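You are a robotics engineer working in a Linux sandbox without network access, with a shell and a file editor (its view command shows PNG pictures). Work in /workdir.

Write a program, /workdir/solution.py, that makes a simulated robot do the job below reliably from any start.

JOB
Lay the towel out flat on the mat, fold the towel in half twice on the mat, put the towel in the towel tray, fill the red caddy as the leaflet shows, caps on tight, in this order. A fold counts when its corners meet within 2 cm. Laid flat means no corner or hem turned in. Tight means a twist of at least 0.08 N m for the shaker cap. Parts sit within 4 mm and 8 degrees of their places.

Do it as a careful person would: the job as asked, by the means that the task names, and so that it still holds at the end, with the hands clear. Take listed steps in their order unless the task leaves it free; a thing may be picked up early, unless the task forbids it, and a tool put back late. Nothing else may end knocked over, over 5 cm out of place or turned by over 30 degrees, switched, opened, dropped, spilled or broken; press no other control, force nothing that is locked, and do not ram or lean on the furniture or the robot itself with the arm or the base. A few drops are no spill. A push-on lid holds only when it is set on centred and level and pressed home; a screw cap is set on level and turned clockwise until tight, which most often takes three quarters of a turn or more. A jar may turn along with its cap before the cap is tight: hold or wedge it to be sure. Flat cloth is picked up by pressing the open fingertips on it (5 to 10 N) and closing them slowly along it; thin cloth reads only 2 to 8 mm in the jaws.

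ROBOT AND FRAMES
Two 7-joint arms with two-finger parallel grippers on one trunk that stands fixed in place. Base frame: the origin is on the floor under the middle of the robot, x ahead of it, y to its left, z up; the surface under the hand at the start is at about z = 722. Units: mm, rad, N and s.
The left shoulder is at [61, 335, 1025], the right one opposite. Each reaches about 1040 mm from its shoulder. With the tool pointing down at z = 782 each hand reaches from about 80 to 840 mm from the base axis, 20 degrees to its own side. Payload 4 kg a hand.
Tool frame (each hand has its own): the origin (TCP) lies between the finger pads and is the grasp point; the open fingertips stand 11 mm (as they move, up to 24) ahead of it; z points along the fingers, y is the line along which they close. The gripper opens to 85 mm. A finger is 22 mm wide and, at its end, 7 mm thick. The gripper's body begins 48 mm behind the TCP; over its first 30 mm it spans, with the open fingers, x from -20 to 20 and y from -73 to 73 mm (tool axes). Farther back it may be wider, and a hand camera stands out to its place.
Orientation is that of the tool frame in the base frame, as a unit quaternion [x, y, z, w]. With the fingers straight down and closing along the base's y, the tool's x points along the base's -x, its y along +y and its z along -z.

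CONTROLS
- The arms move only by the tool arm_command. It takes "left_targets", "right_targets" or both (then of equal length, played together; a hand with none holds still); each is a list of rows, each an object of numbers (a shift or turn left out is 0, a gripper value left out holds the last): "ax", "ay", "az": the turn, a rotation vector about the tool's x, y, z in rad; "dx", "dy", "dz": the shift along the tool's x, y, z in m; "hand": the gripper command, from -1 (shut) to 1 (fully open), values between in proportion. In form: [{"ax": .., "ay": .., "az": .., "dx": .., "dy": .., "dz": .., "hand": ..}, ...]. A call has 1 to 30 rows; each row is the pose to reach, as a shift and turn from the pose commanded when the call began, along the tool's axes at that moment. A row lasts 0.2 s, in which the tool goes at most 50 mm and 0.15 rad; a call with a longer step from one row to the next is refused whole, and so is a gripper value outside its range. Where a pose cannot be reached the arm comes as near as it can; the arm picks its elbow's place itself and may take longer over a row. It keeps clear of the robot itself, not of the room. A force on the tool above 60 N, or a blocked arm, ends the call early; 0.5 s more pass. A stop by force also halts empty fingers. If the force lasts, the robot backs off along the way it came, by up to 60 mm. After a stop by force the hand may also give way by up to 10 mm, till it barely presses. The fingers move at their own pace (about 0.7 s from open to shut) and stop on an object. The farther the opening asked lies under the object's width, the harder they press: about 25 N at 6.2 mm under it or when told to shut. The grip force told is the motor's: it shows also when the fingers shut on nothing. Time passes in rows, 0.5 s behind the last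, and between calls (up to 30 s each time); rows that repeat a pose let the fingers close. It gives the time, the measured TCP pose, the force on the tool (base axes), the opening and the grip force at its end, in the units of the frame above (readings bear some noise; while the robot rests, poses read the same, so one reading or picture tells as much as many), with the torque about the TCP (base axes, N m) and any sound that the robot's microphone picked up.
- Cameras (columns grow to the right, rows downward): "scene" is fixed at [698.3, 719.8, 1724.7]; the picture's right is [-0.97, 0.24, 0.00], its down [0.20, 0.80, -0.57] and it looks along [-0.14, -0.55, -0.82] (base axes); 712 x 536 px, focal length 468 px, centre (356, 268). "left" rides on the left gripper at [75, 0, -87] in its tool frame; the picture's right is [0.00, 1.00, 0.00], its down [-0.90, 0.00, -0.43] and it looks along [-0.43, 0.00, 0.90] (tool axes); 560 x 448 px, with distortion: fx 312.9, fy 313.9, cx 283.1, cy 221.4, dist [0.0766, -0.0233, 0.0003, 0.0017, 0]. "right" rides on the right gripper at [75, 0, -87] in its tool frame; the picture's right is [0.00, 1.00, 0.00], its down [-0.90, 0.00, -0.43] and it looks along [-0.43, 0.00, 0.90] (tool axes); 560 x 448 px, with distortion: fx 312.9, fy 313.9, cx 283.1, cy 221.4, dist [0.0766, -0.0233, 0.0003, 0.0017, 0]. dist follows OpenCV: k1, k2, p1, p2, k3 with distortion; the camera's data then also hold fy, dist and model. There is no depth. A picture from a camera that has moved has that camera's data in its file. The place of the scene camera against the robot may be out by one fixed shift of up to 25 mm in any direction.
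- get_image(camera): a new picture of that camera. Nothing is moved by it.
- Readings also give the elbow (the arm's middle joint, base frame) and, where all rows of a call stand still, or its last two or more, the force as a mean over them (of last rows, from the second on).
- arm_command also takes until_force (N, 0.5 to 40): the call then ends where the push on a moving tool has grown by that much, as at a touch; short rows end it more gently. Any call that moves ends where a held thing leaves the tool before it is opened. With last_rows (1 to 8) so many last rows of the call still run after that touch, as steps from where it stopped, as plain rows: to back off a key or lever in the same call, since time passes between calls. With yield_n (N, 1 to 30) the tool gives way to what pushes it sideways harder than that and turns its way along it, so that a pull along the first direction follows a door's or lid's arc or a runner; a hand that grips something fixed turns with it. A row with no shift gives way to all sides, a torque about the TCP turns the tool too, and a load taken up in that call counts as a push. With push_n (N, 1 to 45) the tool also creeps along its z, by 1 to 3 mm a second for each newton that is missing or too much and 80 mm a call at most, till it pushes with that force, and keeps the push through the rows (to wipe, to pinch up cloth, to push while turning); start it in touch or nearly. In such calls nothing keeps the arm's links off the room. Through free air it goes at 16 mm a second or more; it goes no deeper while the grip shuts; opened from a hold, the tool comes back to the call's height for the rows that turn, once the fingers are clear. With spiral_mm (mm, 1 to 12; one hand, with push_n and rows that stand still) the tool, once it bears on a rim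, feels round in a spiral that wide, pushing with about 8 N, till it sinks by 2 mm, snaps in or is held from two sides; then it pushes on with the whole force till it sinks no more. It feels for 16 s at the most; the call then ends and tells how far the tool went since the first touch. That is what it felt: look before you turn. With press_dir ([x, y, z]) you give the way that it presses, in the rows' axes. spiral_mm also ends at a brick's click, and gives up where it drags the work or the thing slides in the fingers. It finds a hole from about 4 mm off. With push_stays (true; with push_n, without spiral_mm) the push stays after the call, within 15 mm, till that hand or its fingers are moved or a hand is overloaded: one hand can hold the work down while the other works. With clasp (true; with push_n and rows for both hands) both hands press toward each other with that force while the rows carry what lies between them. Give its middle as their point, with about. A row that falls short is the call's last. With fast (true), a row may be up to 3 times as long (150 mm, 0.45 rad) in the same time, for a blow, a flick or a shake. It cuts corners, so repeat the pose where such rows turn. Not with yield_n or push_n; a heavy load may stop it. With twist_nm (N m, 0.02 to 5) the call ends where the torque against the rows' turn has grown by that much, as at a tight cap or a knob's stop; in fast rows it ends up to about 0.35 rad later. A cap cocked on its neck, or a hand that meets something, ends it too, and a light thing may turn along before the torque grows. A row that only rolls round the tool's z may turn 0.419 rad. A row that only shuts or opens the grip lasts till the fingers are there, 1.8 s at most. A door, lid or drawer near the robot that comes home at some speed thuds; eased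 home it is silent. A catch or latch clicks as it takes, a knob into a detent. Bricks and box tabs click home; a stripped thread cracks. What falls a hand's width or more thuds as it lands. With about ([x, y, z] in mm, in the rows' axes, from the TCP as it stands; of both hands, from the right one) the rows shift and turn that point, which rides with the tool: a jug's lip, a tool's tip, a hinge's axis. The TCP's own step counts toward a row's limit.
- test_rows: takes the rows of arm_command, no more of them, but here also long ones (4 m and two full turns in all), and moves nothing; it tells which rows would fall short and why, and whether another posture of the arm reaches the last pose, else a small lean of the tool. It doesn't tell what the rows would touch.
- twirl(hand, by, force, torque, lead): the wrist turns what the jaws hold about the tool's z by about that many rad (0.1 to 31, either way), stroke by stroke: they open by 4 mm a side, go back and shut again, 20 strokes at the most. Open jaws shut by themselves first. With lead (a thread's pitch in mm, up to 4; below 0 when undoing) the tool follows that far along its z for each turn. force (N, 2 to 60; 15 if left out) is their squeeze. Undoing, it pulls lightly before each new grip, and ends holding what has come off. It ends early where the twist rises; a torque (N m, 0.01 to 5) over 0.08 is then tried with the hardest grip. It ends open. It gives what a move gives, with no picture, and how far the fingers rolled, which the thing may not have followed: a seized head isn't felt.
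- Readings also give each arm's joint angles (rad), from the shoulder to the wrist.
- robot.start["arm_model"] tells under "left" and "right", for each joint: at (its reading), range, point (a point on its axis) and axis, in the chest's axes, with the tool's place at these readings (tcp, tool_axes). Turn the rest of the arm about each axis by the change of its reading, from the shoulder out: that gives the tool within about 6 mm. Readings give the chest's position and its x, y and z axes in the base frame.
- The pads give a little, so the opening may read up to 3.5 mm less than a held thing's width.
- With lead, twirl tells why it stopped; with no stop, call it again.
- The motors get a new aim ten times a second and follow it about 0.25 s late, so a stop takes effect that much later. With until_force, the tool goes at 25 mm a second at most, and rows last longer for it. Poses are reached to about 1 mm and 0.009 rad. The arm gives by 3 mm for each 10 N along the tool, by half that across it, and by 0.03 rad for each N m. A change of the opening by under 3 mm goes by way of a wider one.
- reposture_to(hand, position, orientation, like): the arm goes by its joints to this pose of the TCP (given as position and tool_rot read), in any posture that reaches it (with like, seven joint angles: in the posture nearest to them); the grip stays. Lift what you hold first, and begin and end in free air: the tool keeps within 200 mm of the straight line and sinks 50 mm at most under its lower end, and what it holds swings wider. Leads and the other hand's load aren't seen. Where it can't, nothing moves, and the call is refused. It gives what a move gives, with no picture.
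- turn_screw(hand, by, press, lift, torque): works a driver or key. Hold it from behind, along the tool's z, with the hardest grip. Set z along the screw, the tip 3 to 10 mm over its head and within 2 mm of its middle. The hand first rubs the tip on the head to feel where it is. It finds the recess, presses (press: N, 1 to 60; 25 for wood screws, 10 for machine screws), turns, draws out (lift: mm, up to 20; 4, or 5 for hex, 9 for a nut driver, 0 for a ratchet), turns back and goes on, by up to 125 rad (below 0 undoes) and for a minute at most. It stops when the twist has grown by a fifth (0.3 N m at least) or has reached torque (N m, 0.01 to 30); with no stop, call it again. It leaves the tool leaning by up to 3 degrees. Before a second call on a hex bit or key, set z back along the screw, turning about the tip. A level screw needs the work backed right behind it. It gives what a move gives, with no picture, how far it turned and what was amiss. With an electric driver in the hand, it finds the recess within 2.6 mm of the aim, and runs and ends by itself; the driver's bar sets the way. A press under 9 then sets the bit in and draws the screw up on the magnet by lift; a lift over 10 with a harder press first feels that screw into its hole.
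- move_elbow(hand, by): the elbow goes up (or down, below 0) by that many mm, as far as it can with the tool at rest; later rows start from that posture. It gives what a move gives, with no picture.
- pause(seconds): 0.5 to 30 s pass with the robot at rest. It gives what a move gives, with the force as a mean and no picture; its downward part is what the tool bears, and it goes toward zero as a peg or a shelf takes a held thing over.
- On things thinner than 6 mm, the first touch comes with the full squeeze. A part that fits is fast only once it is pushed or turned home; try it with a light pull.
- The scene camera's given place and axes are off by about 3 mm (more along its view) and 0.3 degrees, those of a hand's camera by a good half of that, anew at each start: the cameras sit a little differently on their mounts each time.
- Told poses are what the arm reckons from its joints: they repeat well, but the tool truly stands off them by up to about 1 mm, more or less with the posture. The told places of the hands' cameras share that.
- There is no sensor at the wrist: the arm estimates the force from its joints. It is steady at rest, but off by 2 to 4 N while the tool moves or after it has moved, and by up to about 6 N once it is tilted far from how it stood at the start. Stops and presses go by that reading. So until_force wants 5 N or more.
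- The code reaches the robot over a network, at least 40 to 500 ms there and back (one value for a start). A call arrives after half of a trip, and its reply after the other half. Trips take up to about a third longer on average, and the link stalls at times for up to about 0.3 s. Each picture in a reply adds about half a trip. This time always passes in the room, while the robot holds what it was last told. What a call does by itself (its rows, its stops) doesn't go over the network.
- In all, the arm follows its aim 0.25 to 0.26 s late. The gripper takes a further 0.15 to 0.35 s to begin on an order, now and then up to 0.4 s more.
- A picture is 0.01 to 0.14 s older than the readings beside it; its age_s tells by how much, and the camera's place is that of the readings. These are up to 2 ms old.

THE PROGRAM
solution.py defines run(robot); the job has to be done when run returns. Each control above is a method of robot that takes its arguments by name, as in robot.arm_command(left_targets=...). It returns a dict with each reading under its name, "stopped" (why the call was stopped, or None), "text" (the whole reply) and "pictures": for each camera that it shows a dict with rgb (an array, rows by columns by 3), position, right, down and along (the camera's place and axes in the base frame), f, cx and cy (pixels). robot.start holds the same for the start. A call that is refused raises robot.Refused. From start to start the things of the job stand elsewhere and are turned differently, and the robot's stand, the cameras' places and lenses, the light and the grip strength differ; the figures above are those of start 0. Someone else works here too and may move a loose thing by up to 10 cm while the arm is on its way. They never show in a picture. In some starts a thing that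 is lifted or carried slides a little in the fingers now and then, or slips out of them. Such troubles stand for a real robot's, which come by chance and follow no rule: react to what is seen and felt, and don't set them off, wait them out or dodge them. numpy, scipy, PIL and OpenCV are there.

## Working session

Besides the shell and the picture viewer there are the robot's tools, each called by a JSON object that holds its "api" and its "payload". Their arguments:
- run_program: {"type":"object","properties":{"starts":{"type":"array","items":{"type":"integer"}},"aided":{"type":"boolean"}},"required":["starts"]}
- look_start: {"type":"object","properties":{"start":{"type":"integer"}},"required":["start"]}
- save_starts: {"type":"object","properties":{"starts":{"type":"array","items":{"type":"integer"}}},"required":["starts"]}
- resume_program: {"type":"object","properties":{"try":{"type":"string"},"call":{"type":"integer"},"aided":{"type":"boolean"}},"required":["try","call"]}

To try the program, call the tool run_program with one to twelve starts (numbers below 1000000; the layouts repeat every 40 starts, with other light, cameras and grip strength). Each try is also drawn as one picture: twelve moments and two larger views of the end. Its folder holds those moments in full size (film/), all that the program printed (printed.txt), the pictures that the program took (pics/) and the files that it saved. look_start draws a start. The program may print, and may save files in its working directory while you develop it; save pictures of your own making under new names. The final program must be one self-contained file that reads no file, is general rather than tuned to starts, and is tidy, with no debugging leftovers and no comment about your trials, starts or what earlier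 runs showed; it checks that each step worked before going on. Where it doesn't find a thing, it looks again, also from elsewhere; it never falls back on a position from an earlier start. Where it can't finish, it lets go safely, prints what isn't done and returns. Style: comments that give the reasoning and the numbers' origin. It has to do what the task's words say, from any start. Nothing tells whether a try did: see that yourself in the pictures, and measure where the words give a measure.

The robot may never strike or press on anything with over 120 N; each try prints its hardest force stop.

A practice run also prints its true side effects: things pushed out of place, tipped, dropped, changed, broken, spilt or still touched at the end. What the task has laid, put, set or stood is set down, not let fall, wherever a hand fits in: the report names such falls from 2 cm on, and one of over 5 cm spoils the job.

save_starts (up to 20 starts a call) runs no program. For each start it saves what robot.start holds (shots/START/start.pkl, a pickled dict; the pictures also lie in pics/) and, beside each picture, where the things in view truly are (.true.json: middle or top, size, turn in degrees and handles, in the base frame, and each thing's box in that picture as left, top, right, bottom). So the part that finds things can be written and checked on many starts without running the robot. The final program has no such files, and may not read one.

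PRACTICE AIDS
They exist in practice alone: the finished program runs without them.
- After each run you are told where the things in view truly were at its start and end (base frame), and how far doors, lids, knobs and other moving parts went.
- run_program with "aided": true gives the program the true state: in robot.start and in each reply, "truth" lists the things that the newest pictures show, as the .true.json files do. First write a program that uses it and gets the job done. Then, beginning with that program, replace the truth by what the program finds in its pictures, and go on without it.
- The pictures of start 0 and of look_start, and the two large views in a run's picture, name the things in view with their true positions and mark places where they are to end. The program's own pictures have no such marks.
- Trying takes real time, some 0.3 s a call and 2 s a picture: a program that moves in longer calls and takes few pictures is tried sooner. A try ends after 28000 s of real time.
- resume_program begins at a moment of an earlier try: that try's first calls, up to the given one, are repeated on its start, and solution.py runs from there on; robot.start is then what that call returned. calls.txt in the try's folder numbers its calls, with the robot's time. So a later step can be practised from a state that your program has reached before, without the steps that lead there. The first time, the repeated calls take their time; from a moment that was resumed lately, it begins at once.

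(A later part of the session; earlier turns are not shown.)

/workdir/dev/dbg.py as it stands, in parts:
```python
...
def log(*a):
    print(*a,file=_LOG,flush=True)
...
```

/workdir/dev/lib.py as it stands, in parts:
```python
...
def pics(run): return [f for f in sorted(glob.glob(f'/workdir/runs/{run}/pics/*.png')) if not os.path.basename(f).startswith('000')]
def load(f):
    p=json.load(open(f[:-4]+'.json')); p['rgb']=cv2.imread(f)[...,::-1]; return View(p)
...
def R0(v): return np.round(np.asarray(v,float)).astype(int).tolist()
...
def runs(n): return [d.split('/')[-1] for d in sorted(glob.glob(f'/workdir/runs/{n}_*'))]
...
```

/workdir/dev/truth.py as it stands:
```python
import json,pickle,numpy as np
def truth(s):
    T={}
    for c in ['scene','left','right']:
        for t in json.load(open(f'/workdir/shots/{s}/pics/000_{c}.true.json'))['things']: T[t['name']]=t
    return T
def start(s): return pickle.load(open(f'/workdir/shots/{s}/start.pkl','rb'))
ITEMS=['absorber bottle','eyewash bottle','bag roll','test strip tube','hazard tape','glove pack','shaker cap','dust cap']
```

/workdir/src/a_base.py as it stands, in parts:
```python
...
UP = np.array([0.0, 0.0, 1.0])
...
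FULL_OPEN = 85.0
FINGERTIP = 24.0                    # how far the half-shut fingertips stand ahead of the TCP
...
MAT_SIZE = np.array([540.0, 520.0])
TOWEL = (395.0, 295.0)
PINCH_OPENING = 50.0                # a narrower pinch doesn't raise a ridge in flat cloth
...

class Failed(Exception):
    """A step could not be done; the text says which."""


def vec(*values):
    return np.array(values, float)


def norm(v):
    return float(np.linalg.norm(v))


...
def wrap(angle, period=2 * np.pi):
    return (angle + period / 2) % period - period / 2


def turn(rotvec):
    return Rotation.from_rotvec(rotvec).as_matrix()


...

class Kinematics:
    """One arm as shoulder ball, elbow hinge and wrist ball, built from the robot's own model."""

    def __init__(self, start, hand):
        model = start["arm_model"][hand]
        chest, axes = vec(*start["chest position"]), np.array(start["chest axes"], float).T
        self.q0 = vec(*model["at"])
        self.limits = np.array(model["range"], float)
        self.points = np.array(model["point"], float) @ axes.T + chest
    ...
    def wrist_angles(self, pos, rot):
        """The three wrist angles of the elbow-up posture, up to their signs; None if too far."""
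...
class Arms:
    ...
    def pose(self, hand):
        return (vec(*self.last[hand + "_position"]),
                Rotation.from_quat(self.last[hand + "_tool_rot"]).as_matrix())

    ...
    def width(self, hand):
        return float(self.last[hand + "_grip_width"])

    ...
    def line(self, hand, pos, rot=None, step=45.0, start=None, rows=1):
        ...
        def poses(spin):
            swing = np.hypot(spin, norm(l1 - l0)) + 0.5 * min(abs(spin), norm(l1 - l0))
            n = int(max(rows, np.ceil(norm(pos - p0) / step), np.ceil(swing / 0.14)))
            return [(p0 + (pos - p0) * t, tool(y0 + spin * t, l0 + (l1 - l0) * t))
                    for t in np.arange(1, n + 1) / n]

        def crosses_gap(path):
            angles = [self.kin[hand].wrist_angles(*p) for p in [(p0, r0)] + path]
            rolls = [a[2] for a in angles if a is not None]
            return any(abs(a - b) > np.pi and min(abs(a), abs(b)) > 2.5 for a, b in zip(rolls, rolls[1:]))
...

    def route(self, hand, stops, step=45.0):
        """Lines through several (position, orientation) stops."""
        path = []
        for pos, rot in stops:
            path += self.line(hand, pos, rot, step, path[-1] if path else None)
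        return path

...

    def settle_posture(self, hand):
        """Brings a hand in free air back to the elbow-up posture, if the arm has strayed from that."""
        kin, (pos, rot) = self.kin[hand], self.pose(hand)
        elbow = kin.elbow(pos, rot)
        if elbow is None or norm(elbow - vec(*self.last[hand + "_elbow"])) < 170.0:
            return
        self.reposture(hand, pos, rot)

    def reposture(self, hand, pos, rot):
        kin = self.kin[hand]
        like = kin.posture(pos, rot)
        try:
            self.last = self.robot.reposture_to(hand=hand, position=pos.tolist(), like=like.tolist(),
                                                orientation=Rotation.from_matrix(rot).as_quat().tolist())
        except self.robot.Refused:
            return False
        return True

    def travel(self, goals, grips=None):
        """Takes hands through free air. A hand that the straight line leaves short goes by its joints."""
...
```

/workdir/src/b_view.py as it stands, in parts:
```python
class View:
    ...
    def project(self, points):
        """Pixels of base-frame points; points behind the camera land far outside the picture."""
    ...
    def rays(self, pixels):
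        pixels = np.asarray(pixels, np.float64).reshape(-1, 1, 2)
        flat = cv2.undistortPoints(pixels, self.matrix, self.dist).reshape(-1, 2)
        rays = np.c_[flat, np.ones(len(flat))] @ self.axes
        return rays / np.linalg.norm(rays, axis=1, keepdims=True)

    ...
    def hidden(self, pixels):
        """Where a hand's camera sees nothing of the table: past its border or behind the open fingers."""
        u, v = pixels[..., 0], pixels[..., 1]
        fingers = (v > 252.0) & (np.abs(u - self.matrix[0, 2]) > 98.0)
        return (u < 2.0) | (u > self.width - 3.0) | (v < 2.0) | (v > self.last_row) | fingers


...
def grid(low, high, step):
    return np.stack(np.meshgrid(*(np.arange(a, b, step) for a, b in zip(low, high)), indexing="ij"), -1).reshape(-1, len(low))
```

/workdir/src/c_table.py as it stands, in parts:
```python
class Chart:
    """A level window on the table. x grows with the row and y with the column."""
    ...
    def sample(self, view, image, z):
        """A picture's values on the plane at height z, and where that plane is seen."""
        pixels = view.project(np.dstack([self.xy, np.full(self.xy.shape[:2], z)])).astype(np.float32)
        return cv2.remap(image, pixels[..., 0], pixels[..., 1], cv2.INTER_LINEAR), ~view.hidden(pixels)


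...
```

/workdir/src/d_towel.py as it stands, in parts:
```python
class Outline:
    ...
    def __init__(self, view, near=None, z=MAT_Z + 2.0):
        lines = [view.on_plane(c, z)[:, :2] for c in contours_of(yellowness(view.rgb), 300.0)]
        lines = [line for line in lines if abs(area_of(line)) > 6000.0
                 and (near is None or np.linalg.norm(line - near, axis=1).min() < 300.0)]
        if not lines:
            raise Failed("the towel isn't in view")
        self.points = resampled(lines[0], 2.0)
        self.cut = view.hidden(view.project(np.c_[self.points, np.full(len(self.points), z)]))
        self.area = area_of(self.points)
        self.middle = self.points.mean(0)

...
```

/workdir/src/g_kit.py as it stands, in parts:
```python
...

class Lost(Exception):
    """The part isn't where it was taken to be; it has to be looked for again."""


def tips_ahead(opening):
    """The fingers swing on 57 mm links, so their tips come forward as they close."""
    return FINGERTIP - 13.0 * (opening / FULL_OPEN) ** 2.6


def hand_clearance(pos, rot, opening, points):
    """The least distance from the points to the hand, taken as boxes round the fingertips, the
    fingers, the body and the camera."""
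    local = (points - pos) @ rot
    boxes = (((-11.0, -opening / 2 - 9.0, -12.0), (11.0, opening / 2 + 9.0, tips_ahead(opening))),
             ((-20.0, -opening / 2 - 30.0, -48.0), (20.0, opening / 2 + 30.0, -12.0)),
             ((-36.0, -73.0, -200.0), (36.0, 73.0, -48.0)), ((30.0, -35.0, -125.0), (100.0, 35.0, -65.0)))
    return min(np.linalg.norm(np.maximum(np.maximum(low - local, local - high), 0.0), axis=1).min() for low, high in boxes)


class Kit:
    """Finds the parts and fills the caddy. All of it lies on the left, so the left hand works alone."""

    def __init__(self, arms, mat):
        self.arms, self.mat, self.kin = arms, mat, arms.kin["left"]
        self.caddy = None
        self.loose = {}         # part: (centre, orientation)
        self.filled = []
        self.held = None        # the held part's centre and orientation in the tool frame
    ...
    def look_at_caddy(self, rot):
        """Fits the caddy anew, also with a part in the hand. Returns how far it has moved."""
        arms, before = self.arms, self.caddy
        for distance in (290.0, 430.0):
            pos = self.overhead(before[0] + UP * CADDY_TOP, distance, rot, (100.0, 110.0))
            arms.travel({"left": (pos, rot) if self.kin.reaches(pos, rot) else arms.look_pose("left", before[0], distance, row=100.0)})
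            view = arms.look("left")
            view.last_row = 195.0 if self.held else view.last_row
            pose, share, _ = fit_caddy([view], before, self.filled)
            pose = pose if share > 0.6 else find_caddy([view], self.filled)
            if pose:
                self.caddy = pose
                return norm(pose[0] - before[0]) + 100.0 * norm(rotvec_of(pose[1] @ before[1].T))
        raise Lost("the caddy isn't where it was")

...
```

View /workdir/dev/a.png

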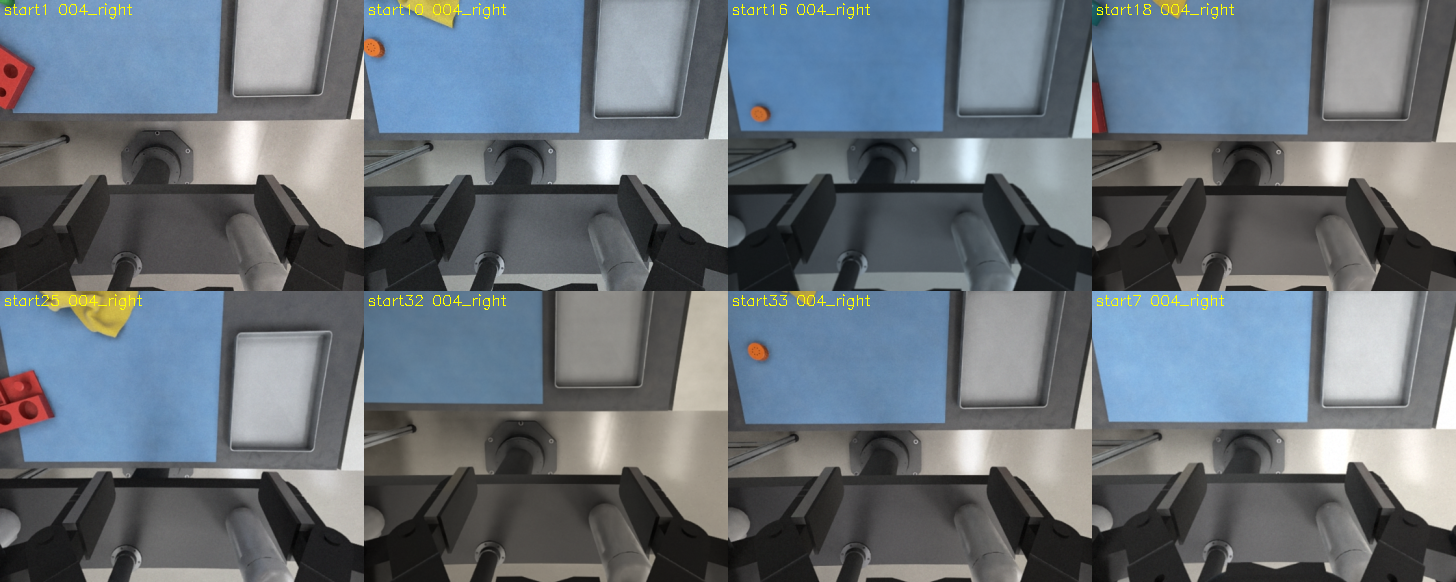

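```bash
cd /workdir && cp src/d_towel.py dev/old_towel2.py && cp -r src dev/src_before_rewrite && python3 - <<'E'
s=open('src/a_base.py').read()
s=s.replace('''class Failed(Exception):
    """A step could not be done; the text says which."""
''','''class Setback(Exception):
    """A step didn't go as planned; the text says how. Whoever catches it looks again and starts over."""
''')
s=s.replace("raise Failed","raise Setback")
old=s[s.index("        def crosses_gap(path):"):s.index("    def route(")]
new='''        def widest_roll(path):
            angles = [self.kin[hand].wrist_angles(*p) for p in [(p0, r0)] + path]
            return max((abs(a[2]) for a in angles if a is not None), default=0.0)
        spin = wrap(y1 - y0)
        path = poses(spin)
        if abs(spin) > 0.5 and widest_roll(path) > 2.8:
            other = poses(spin - np.sign(spin) * 2 * np.pi)
            return other if widest_roll(other) < widest_roll(path) - 0.05 else path
        return path

'''
s=s.replace(old,new)
old=s[s.index("    def settle_posture("):s.index("    def reposture(")]
new='''    def settle_posture(self, hand):
        """Wide turns swing the elbow aside or flip the wrist, and later moves then run into a joint's
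        end. The elbow is raised with the tool at rest. Unwinding the wrist swings the tool, so that
        is only done with an open hand high above the table."""
        pos, rot = self.pose(hand)
        elbow = self.kin[hand].elbow(pos, rot)
        if elbow is None:
            return
        if norm(elbow - vec(*self.last[hand + "_elbow"])) > 130.0:
            try:
                self.last = self.robot.move_elbow(hand=hand, by=elbow[2] - self.last[hand + "_elbow"][2])
            except self.robot.Refused:
                pass
        joints = self.last[hand + "_joint angles"]
        wound = abs(joints[2]) > 1.3 or (abs(joints[4]) > 2.2 and rot[2, 2] < -0.75)
        if wound and pos[2] > 900.0 and self.width(hand) > FULL_OPEN - 3.0:
            self.reposture(hand, pos, rot)

'''
s=s.replace(old,new)
s=s.replace('''class Kinematics:''','''def tips_ahead(opening):
    """The fingers swing on 57 mm links, so their tips come forward as they close."""
    return FINGERTIP - 13.0 * (opening / FULL_OPEN) ** 2.6


def hand_clearance(pos, rot, opening, points):
    """The least distance from the points to the hand, taken as boxes round the fingertips, the
    fingers, the body and the camera."""
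    local = (points - pos) @ rot
    boxes = (((-11.0, -opening / 2 - 9.0, -12.0), (11.0, opening / 2 + 9.0, tips_ahead(opening))),
             ((-20.0, -opening / 2 - 30.0, -48.0), (20.0, opening / 2 + 30.0, -12.0)),
             ((-36.0, -73.0, -200.0), (36.0, 73.0, -48.0)), ((30.0, -35.0, -125.0), (100.0, 35.0, -65.0)))
    return min(np.linalg.norm(np.maximum(np.maximum(low - local, local - high), 0.0), axis=1).min(initial=1e3)
               for low, high in boxes)


class Kinematics:''')
open('src/a_base.py','w').write(s)
s=open('src/g_kit.py').read()
s=s[:s.index("class Lost(")]+s[s.index("class Kit:"):]
s=s.replace("raise Lost","raise Setback").replace("raise Failed","raise Setback")
open('src/g_kit.py','w').write(s)
E
cat >> src/c_table.py <<'E'


def rim_of(centre, yaw, more=0.0, count=12):
    """Points along each of the four sides of the tray's rim, `more` mm further out."""
    along = np.linspace(-0.85, 0.85, count)
    sides = [np.c_[np.full(count, a), along] for a in (-1, 1)] + [np.c_[along, np.full(count, a)] for a in (-1, 1)]
    return centre + np.array(sides) * (TRAY_SIZE / 2 + more) @ turn(UP * yaw)[:2, :2].T


def find_tray(view, near):
    """The tray's middle and the heading of its long side, or None. Its rim is lighter than the
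    table on all four sides, which no other edge in view is."""
    chart = Chart(near - 330.0, near + 330.0, 1.5)
    light, seen = chart.sample(view, np.log(view.rgb.mean(2) + 10.0), TRAY_TOP)

    def best(centres, yaws, play):
        rim = ndimage.maximum_filter(light, play)
        found = []
        for yaw in yaws:
            on, off = (tuple(np.moveaxis(np.clip((centres[:, None, None] + rim_of(0.0, yaw, more) - chart.low) / chart.step + 0.5,
                                                 0, len(light) - 1).astype(int), -1, 0)) for more in (0.0, play + 4.0))
            sides = np.mean(np.clip(rim[on] - light[off], -0.2, 0.5) * seen[off], 2)
            scores = sides.min(1) + sides.mean(1)
            found.append((scores.max() / 2, centres[scores > scores.max() - 0.02].mean(0), yaw))
        return max(found, key=lambda find: find[0])
    _, centre, yaw = best(grid(near - 150.0, near + 150.0, 6.0), np.arange(-1.57, 1.57, 0.05), 5)
    score, centre, yaw = best(grid(centre - 9.0, centre + 9.0, 1.0), yaw + np.arange(-0.06, 0.061, 0.01), 1)
    return (centre, float(wrap(yaw, np.pi))) if score > 0.12 else None
E
sed -i 's/^TOWEL = (395.0, 295.0)/TRAY_SIZE = np.array([277.0, 207.0])   # along the middle of its rim\nTRAY_FLOOR, TRAY_TOP = 724.0, 746.0\nTOWEL = (395.0, 295.0)/' src/a_base.py
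cat > dev/t4.py <<'E'
from lib import *
import time
for r in runs('022')+runs('019'):
    st=int(r.split('start')[1]); t=json.load(open(glob.glob(f'/workdir/shots/{st%40}/pics/*scene*.true.json')[0]))['things']
    tr=vec(*[x for x in t if x['name']=='tray'][0]['top'][:2]); out=[]
    for f in [f for f in pics(r) if 'right' in f][:2]:
        v=load(f); ok=(~v.hidden(v.project(np.c_[rim_of(tr,0,10).reshape(-1,2),np.full(48,746)]))).mean(); t0=time.time()
        x=find_tray(v,tr+(40,-30)); out.append((round(ok,1),x and (R0(x[0]-tr),round(x[1],2))))
    print(r,out,round(time.time()-t0,1))
print(find_tray(load('/workdir/runs/031_start0/pics/230_right.png'),vec(560,-390)),find_tray(load('/workdir/runs/032_start0/pics/236_right.png'),vec(560,-390)))
E
cd dev && python3 t4.py | sed 's/np.float64//g'
```

```text
022_start0 [((0.6), ([-3, -1], 0.0)), ((0.7), ([-6, -2], 0.02))] 0.4
022_start1 [((0.6), ([3, -1], 0.0)), ((0.7), ([1, -2], 0.01))] 0.4
022_start10 [((0.7), ([1, 2], 0.0)), ((0.7), ([0, 2], 0.0))] 0.4
022_start16 [((0.7), ([-20, -30], -1.57)), ((0.7), None)] 0.4
022_start18 [((0.7), ([-2, 2], 0.0)), ((0.7), ([-3, 1], 0.0))] 0.4
022_start20 [((0.7), ([0, 1], 0.0)), ((0.7), ([-3, 0], 0.0))] 0.4
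022_start21 [((0.7), ([-36, -33], -1.57)), ((0.7), ([-2, -4], 0.01))] 0.4
022_start25 [((1.0), ([-5, -4], 0.0)), ((0.6), None)] 0.4
022_start32 [((0.6), ([-36, -35], 1.56)), ((0.8), ([-2, -2], 0.0))] 0.4
022_start33 [((0.7), ([-26, -31], 1.56)), ((0.7), ([-4, -4], 0.02))] 0.4
022_start36 [((0.7), ([-38, -30], -1.57)), ((0.7), ([-6, -2], 0.0))] 0.4
022_start7 [((0.7), ([2, 2], 0.0)), ((0.7), ([3, 2], 0.0))] 0.4
019_start107 [((0.7), ([-32, -34], -1.56)), ((0.7), ([-3, -4], 0.0))] 0.4
019_start117 [((0.7), ([-37, -33], -1.57)), ((0.7), None)] 0.4
019_start123 [((0.7), ([-22, -33], -1.57)), ((0.7), ([1, -2], 0.0))] 0.4
019_start140 [((0.7), ([-34, -31], 1.56)), ((0.7), ([-2, -3], 0.0))] 0.4
019_start40 [((0.6), ([-2, -4], 0.0)), ((0.7), ([-4, -3], 0.0))] 0.4
019_start41 [((0.6), ([4, -3], 0.0)), ((0.7), ([2, -4], 0.02))] 0.4
019_start53 [((1.0), ([-1, -5], 0.01)), ((0.6), None)] 0.4
019_start65 [((1.0), ([3, -2], 0.0)), ((0.6), ([2, -2], 0.01))] 0.4
019_start72 [((0.6), ([1, -1], 0.0)), ((0.8), ([0, -1], 0.0))] 0.4
019_start74 [((1.0), ([-1, -4], 0.01)), ((0.6), None)] 0.4
019_start86 [((0.7), ([-38, -30], 1.56)), ((0.7), ([-6, 0], -0.01))] 0.4
019_start94 [((0.7), ([-17, -34], -1.55)), ((0.8), ([-2, -1], 0.0))] 0.4
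(array([ 545., -427.]), 1.5400000000000027) (array([ 520., -423.]), -1.57)
```

```bash
cd /workdir && ls -la src dev && wc -l src/*.py && cat src/a_base.py
```

```text
dev:
total 11932
drwxr-xr-x 3 agent agent    4096 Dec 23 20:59 .
drwxr-xr-x 9 agent agent    4096 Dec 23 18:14 ..
-rw-r--r-- 1 agent agent 1160301 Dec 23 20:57 a.png
-rw-r--r-- 1 agent agent 2532723 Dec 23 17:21 b.png
-rw-r--r-- 1 agent agent    1458 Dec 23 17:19 base0.py
-rw-r--r-- 1 agent agent       1 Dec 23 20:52 counter.txt
-rw-r--r-- 1 agent agent    2270 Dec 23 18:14 dbg.py
-rw-r--r-- 1 agent agent    1934 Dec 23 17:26 e1.py
-rw-r--r-- 1 agent agent    4016 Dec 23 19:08 e10.py
-rw-r--r-- 1 agent agent    2547 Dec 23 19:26 e11.py
-rw-r--r-- 1 agent agent     133 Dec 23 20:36 e12.py
-rw-r--r-- 1 agent agent     682 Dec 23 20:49 e13.py
-rw-r--r-- 1 agent agent    2689 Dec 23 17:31 e2.py
-rw-r--r-- 1 agent agent    1225 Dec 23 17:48 e3.py
-rw-r--r-- 1 agent agent     589 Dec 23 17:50 e4.py
-rw-r--r-- 1 agent agent     740 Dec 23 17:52 e5.py
-rw-r--r-- 1 agent agent     235 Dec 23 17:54 e6.py
-rw-r--r-- 1 agent agent    1509 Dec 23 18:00 e7.py
-rw-r--r-- 1 agent agent     270 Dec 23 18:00 e8.py
-rw-r--r-- 1 agent agent    1205 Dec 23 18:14 e9.py
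-rw-r--r-- 1 agent agent    5062 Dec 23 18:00 ec.py
-rw-r--r-- 1 agent agent    2106 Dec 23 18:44 f1.py
-rw-r--r-- 1 agent agent    1807 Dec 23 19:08 f2.py
-rw-r--r-- 1 agent agent    1452 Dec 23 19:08 kdbg.py
-rw-r--r-- 1 agent agent     151 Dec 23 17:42 last.sh
-rw-r--r-- 1 agent agent    2026 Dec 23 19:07 lib.py
-rw-r--r-- 1 agent agent 4158734 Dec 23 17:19 m0.png
-rw-r--r-- 1 agent agent 4160117 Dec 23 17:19 m1.png
-rw-r--r-- 1 agent agent     111 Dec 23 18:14 mk.sh
-rw-r--r-- 1 agent agent     636 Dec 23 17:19 mont.py
-rw-r--r-- 1 agent agent   20902 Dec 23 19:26 old_towel.py
-rw-r--r-- 1 agent agent   20253 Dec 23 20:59 old_towel2.py
-rw-r--r-- 1 agent agent    1066 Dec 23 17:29 show.py
drwxr-xr-x 2 agent agent    4096 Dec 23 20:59 src_before_rewrite
-rw-r--r-- 1 agent agent     306 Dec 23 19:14 sum.sh
-rw-r--r-- 1 agent agent     729 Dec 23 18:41 surv.py
-rw-r--r-- 1 agent agent     802 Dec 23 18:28 t1.py
-rw-r--r-- 1 agent agent    1067 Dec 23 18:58 t2.py
-rw-r--r-- 1 agent agent     217 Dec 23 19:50 t3.py
-rw-r--r-- 1 agent agent     735 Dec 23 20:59 t4.py
-rw-r--r-- 1 agent agent    3770 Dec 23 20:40 tdbg.py
-rw-r--r-- 1 agent agent     411 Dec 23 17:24 truth.py

src:
total 92
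drwxr-xr-x 2 agent agent  4096 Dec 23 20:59 .
drwxr-xr-x 9 agent agent  4096 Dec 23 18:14 ..
-rw-r--r-- 1 agent agent 14631 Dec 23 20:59 a_base.py
-rw-r--r-- 1 agent agent  6679 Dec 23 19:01 b_view.py
-rw-r--r-- 1 agent agent  3178 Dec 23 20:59 c_table.py
-rw-r--r-- 1 agent agent 20253 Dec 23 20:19 d_towel.py
-rw-r--r-- 1 agent agent 11247 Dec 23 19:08 e_shapes.py
-rw-r--r-- 1 agent agent  5114 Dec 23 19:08 f_caddy.py
-rw-r--r-- 1 agent agent 15359 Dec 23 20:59 g_kit.py
  334 src/a_base.py
  133 src/b_view.py
   59 src/c_table.py
  374 src/d_towel.py
  174 src/e_shapes.py
   85 src/f_caddy.py
  286 src/g_kit.py
 1445 total
import copy
import functools
import itertools

import numpy as np
import cv2
from scipy import ndimage
from scipy.optimize import least_squares
from scipy.spatial.transform import Rotation

HANDS = ("left", "right")
OTHER = {"left": "right", "right": "left"}
SIDE = {"left": 1.0, "right": -1.0}
UP = np.array([0.0, 0.0, 1.0])
DOWN = np.diag([-1.0, 1.0, -1.0])   # fingers down, closing along y, camera toward the robot
MAT_Z = 722.0                       # the working surface, from the robot's description
TABLE_Z = 720.0                     # the mat is 2 mm thick
FULL_OPEN = 85.0
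FINGERTIP = 24.0                    # how far the half-shut fingertips stand ahead of the TCP

# Sizes in mm, measured with the hands' cameras.
MAT_SIZE = np.array([540.0, 520.0])
TRAY_SIZE = np.array([277.0, 207.0])   # along the middle of its rim
TRAY_FLOOR, TRAY_TOP = 724.0, 746.0
TOWEL = (395.0, 295.0)
PINCH_OPENING = 50.0                # a narrower pinch doesn't raise a ridge in flat cloth
HANG_Z = 1430.0                     # hung from here by a corner, the towel leaves room for a hand below


class Setback(Exception):
    """A step didn't go as planned; the text says how. Whoever catches it looks again and starts over."""


def vec(*values):
    return np.array(values, float)


def norm(v):
    return float(np.linalg.norm(v))


def unit(v):
    return np.asarray(v, float) / max(norm(v), 1e-9)


def at(xy, z):
    return vec(xy[0], xy[1], z)


def heading(angle):
    return vec(np.cos(angle), np.sin(angle))


def angle_of(v):
    return float(np.arctan2(v[1], v[0]))


def left_of(v):
    return vec(-v[1], v[0])


def wrap(angle, period=2 * np.pi):
    return (angle + period / 2) % period - period / 2


def turn(rotvec):
    return Rotation.from_rotvec(rotvec).as_matrix()


def rotvec_of(matrix):
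    return Rotation.from_matrix(matrix).as_rotvec()


def tool(yaw, lean=(0.0, 0.0)):
    """Orientation with the camera on the side `yaw`, the fingers swung from straight down
    toward the level direction `lean` by that vector's length (rad)."""
    return turn([lean[1], -lean[0], 0.0]) @ turn([0.0, 0.0, yaw - np.pi]) @ DOWN


def yaw_and_lean(rot):
    """The inverse of tool()."""
    z = rot[:, 2]
    lean = unit(z[:2]) * np.arccos(np.clip(-z[2], -1.0, 1.0))
    upright = turn([lean[1], -lean[0], 0.0]).T @ rot
    return angle_of(upright[:, 0]), lean


def tips_ahead(opening):
    """The fingers swing on 57 mm links, so their tips come forward as they close."""
    return FINGERTIP - 13.0 * (opening / FULL_OPEN) ** 2.6


def hand_clearance(pos, rot, opening, points):
    """The least distance from the points to the hand, taken as boxes round the fingertips, the
    fingers, the body and the camera."""
    local = (points - pos) @ rot
    boxes = (((-11.0, -opening / 2 - 9.0, -12.0), (11.0, opening / 2 + 9.0, tips_ahead(opening))),
             ((-20.0, -opening / 2 - 30.0, -48.0), (20.0, opening / 2 + 30.0, -12.0)),
             ((-36.0, -73.0, -200.0), (36.0, 73.0, -48.0)), ((30.0, -35.0, -125.0), (100.0, 35.0, -65.0)))
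    return min(np.linalg.norm(np.maximum(np.maximum(low - local, local - high), 0.0), axis=1).min(initial=1e3)
               for low, high in boxes)


class Kinematics:
    """One arm as shoulder ball, elbow hinge and wrist ball, built from the robot's own model."""

    def __init__(self, start, hand):
        model = start["arm_model"][hand]
        chest, axes = vec(*start["chest position"]), np.array(start["chest axes"], float).T
        self.q0 = vec(*model["at"])
        self.limits = np.array(model["range"], float)
        self.points = np.array(model["point"], float) @ axes.T + chest
        self.axes = np.array([unit(a) for a in model["axis"]]) @ axes.T
        self.tcp0 = axes @ vec(*model["tcp"]) + chest
        self.rot0 = axes @ np.array(model["tool_axes"], float).T
        self.shoulder = self.points[1]
        self.upper = norm(self.points[3] - self.points[1])
        self.fore = norm(self.points[5] - self.points[3])
        self.hand_length = norm(self.tcp0 - self.points[5])

    def forward(self, q):
        """TCP, orientation, and the joints' points and axes at the angles q."""
        rot, shift, points, axes = np.eye(3), np.zeros(3), [], []
        steps = turn(self.axes * (q - self.q0)[:, None])
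        for point, axis, step in zip(self.points, self.axes, steps):
            points.append(rot @ point + shift)
            axes.append(rot @ axis)
            shift = shift + rot @ (point - step @ point)
            rot = rot @ step
        return rot @ self.tcp0 + shift, rot @ self.rot0, np.array(points), np.array(axes)

    def wrist(self, pos, rot):
        return pos - rot[:, 2] * self.hand_length

    def azimuth(self, pos, rot):
        return angle_of(self.wrist(pos, rot) - self.shoulder)

    def elbow(self, pos, rot):
        """The elbow at its highest place for this pose; None if the wrist is out of range."""
        line = self.wrist(pos, rot) - self.shoulder
        d = norm(line)
        if not 265.0 < d < self.upper + self.fore - 8.0:
            return None
        along = (d * d + self.upper ** 2 - self.fore ** 2) / (2 * d)
        rise = unit(UP - line * line[2] / (d * d))
        return self.shoulder + line * along / d + rise * np.sqrt(self.upper ** 2 - along ** 2)

    def wrist_angles(self, pos, rot):
        """The three wrist angles of the elbow-up posture, up to their signs; None if too far."""
        elbow = self.elbow(pos, rot)
        if elbow is None:
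            return None
        fore = unit(self.wrist(pos, rot) - elbow)
        level = unit(np.cross(UP, self.wrist(pos, rot) - self.shoulder))
        hinge = unit(np.cross(fore, rot[:, 2]))
        outer = np.cross(rot[:, 2], hinge)
        return vec(np.arctan2(np.cross(level, hinge) @ fore, level @ hinge),
                   np.arccos(np.clip(fore @ rot[:, 2], -1.0, 1.0)),
                   np.arctan2(np.cross(outer, rot[:, 0]) @ rot[:, 2], outer @ rot[:, 0]))

    def reaches(self, pos, rot, margin=0.1):
        """Whether the elbow-up posture takes this pose with the wrist inside its ranges."""
        angles = self.wrist_angles(pos, rot)
        return angles is not None and bool(np.all(np.abs(angles) < self.limits[4:, 1] - margin))

    def posture(self, pos, rot):
        """Joint angles for this pose with the elbow up and the arm not twisted."""
        elbow = self.elbow(pos, rot)

        def error(q):
            p, r, points, _ = self.forward(q)
            away = np.zeros(3) if elbow is None else (points[3] - elbow) * 0.1
            return np.r_[p - pos, 300.0 * rotvec_of(r @ rot.T), away]
        low, high = self.limits[:, 0] + 0.01, self.limits[:, 1] - 0.01
        seeds = [vec(self.azimuth(pos, rot), 0.5, 0.0, 1.5, 0.0, 1.0, roll) for roll in (0.0, -2.2, 2.2)]
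        fits = [least_squares(error, np.clip(s, low, high), bounds=(low, high), max_nfev=40) for s in seeds]
        return min(fits, key=lambda fit: fit.cost).x


class Arms:
    """Moves the two hands through poses given in the base frame."""

    def __init__(self, robot):
        self.robot = robot
        self.last = robot.start
        self.kin = {h: Kinematics(robot.start, h) for h in HANDS}
        self.camera_error = {h: np.zeros(6) for h in HANDS}
        self.mount = {}     # each camera's place and axes in its tool frame, focal length, middle row
        for hand in HANDS:
            view, (pos, rot) = View(robot.start["pictures"][hand]), self.pose(hand)
            self.mount[hand] = (rot.T @ (view.origin - pos), view.axes @ rot, *view.matrix[1, 1:])

    def pose(self, hand):
        return (vec(*self.last[hand + "_position"]),
                Rotation.from_quat(self.last[hand + "_tool_rot"]).as_matrix())

    def pos(self, hand):
        return self.pose(hand)[0]

    def width(self, hand):
        return float(self.last[hand + "_grip_width"])

    def force(self, hand):
        return vec(*self.last[hand + "_contact_force"])

    def line(self, hand, pos, rot=None, step=45.0, start=None, rows=1):
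        """Poses along a straight line. The last joint has a gap in its range where the camera
        faces the shoulder, so the yaw goes the way round that does not cross it."""
        p0, r0 = start or self.pose(hand)
        rot = r0 if rot is None else rot
        pos = np.asarray(pos, float)
        (y0, l0), (y1, l1) = yaw_and_lean(r0), yaw_and_lean(rot)

        def poses(spin):
            swing = np.hypot(spin, norm(l1 - l0)) + 0.5 * min(abs(spin), norm(l1 - l0))
            n = int(max(rows, np.ceil(norm(pos - p0) / step), np.ceil(swing / 0.14)))
            return [(p0 + (pos - p0) * t, tool(y0 + spin * t, l0 + (l1 - l0) * t))
                    for t in np.arange(1, n + 1) / n]

        def widest_roll(path):
            angles = [self.kin[hand].wrist_angles(*p) for p in [(p0, r0)] + path]
            return max((abs(a[2]) for a in angles if a is not None), default=0.0)
        spin = wrap(y1 - y0)
        path = poses(spin)
        if abs(spin) > 0.5 and widest_roll(path) > 2.8:
            other = poses(spin - np.sign(spin) * 2 * np.pi)
            return other if widest_roll(other) < widest_roll(path) - 0.05 else path
        return path

    def route(self, hand, stops, step=45.0):
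        """Lines through several (position, orientation) stops."""
        path = []
        for pos, rot in stops:
            path += self.line(hand, pos, rot, step, path[-1] if path else None)
        return path

    def play(self, paths, grips=None, **options):
        """Runs one list of poses per hand, side by side. grips: opening in mm per hand, one value
        or one per row. Rows count from the measured pose, so that the arm's sag doesn't add up.
        Returns False if a call ended early."""
        n = max(len(p) for p in paths.values())
        for first in range(0, n, 30):
            call = {}
            for hand, path in paths.items():
                p0, r0 = self.pose(hand)
                rows = []
                for i in range(first, min(first + 30, n)):
                    pos, rot = path[min(i, len(path) - 1)]
                    values = np.r_[r0.T @ (pos - p0) / 1000.0, rotvec_of(r0.T @ rot)]
                    row = dict(zip(("dx", "dy", "dz", "ax", "ay", "az"), values.tolist()))
                    if grips and hand in grips:
                        widths = np.atleast_1d(grips[hand])
                        width = widths[min(i, len(widths) - 1)]
                        row["hand"] = float(np.clip(2.0 * width / FULL_OPEN - 1.0, -1.0, 1.0))
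                    rows.append(row)
                call[hand + "_targets"] = rows
            self.last = self.robot.arm_command(**call, **options)
            if self.last["stopped"] is not None or "out of reach" in self.last["text"]:
                return False
        return True

    def move(self, hand, pos, rot=None, grip=None, step=45.0, **options):
        return self.play({hand: self.line(hand, pos, rot, step)},
                         None if grip is None else {hand: grip}, **options)

    def move_both(self, goals, grips=None, step=45.0, **options):
        """Straight lines that begin and end together. goals: (position, orientation) per hand."""
        n = max(len(self.line(h, *g, step)) for h, g in goals.items())
        return self.play({h: self.line(h, *g, step, rows=n) for h, g in goals.items()}, grips, **options)

    def grip(self, hands, width, **options):
        hands = [hands] if isinstance(hands, str) else hands
        return self.play({h: [self.pose(h)] for h in hands}, {h: width for h in hands}, **options)

    def pause(self, seconds=0.5):
        self.last = self.robot.pause(seconds=seconds)

    def picture(self, camera):
        return self.robot.get_image(camera=camera)["pictures"][camera]

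    def look(self, hand):
        return View(self.picture(hand)).corrected(self.camera_error[hand])

    def settle_posture(self, hand):
        """Wide turns swing the elbow aside or flip the wrist, and later moves then run into a joint's
        end. The elbow is raised with the tool at rest. Unwinding the wrist swings the tool, so that
        is only done with an open hand high above the table."""
        pos, rot = self.pose(hand)
        elbow = self.kin[hand].elbow(pos, rot)
        if elbow is None:
            return
        if norm(elbow - vec(*self.last[hand + "_elbow"])) > 130.0:
            try:
                self.last = self.robot.move_elbow(hand=hand, by=elbow[2] - self.last[hand + "_elbow"][2])
            except self.robot.Refused:
                pass
        joints = self.last[hand + "_joint angles"]
        wound = abs(joints[2]) > 1.3 or (abs(joints[4]) > 2.2 and rot[2, 2] < -0.75)
        if wound and pos[2] > 900.0 and self.width(hand) > FULL_OPEN - 3.0:
            self.reposture(hand, pos, rot)

    def reposture(self, hand, pos, rot):
        kin = self.kin[hand]
        like = kin.posture(pos, rot)
        try:
            self.last = self.robot.reposture_to(hand=hand, position=pos.tolist(), like=like.tolist(),
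                                                orientation=Rotation.from_matrix(rot).as_quat().tolist())
        except self.robot.Refused:
            return False
        return True

    def travel(self, goals, grips=None):
        """Takes hands through free air. A hand that the straight line leaves short goes by its joints."""
        if not self.move_both(goals, grips):
            for hand, (pos, rot) in goals.items():
                if not self.move(hand, pos, rot) and not self.reposture(hand, pos, rot):
                    raise Setback("the %s hand can't get to %s" % (hand, np.round(pos)))
        for hand in goals:
            self.settle_posture(hand)

    def look_pose(self, hand, point, distance, yaw=None, row=150.0):
        """The pose, as upright as the arm's reach allows, in which the hand's camera has `point`
        that far away in the middle of this picture row (the fingers hide the rows below 255)."""
        kin, (place, axes, focal, middle) = self.kin[hand], self.mount[hand]
        outward = unit((point - kin.shoulder)[:2])
        yaw = angle_of(outward) if yaw is None else yaw
        ray = unit(axes[2] + axes[1] * (row - middle) / focal)
        upright = heading(yaw) * np.arctan2(-ray[0], ray[2])
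        for lean in sorted(np.arange(-0.6, 1.2, 0.05), key=abs):
            rot = tool(yaw, upright + outward * lean)
            pos = point - rot @ (place + ray * distance)
            if kin.reaches(pos, rot):
                return pos, rot
        raise Setback("the %s camera can't be aimed at %s" % (hand, np.round(point)))
```

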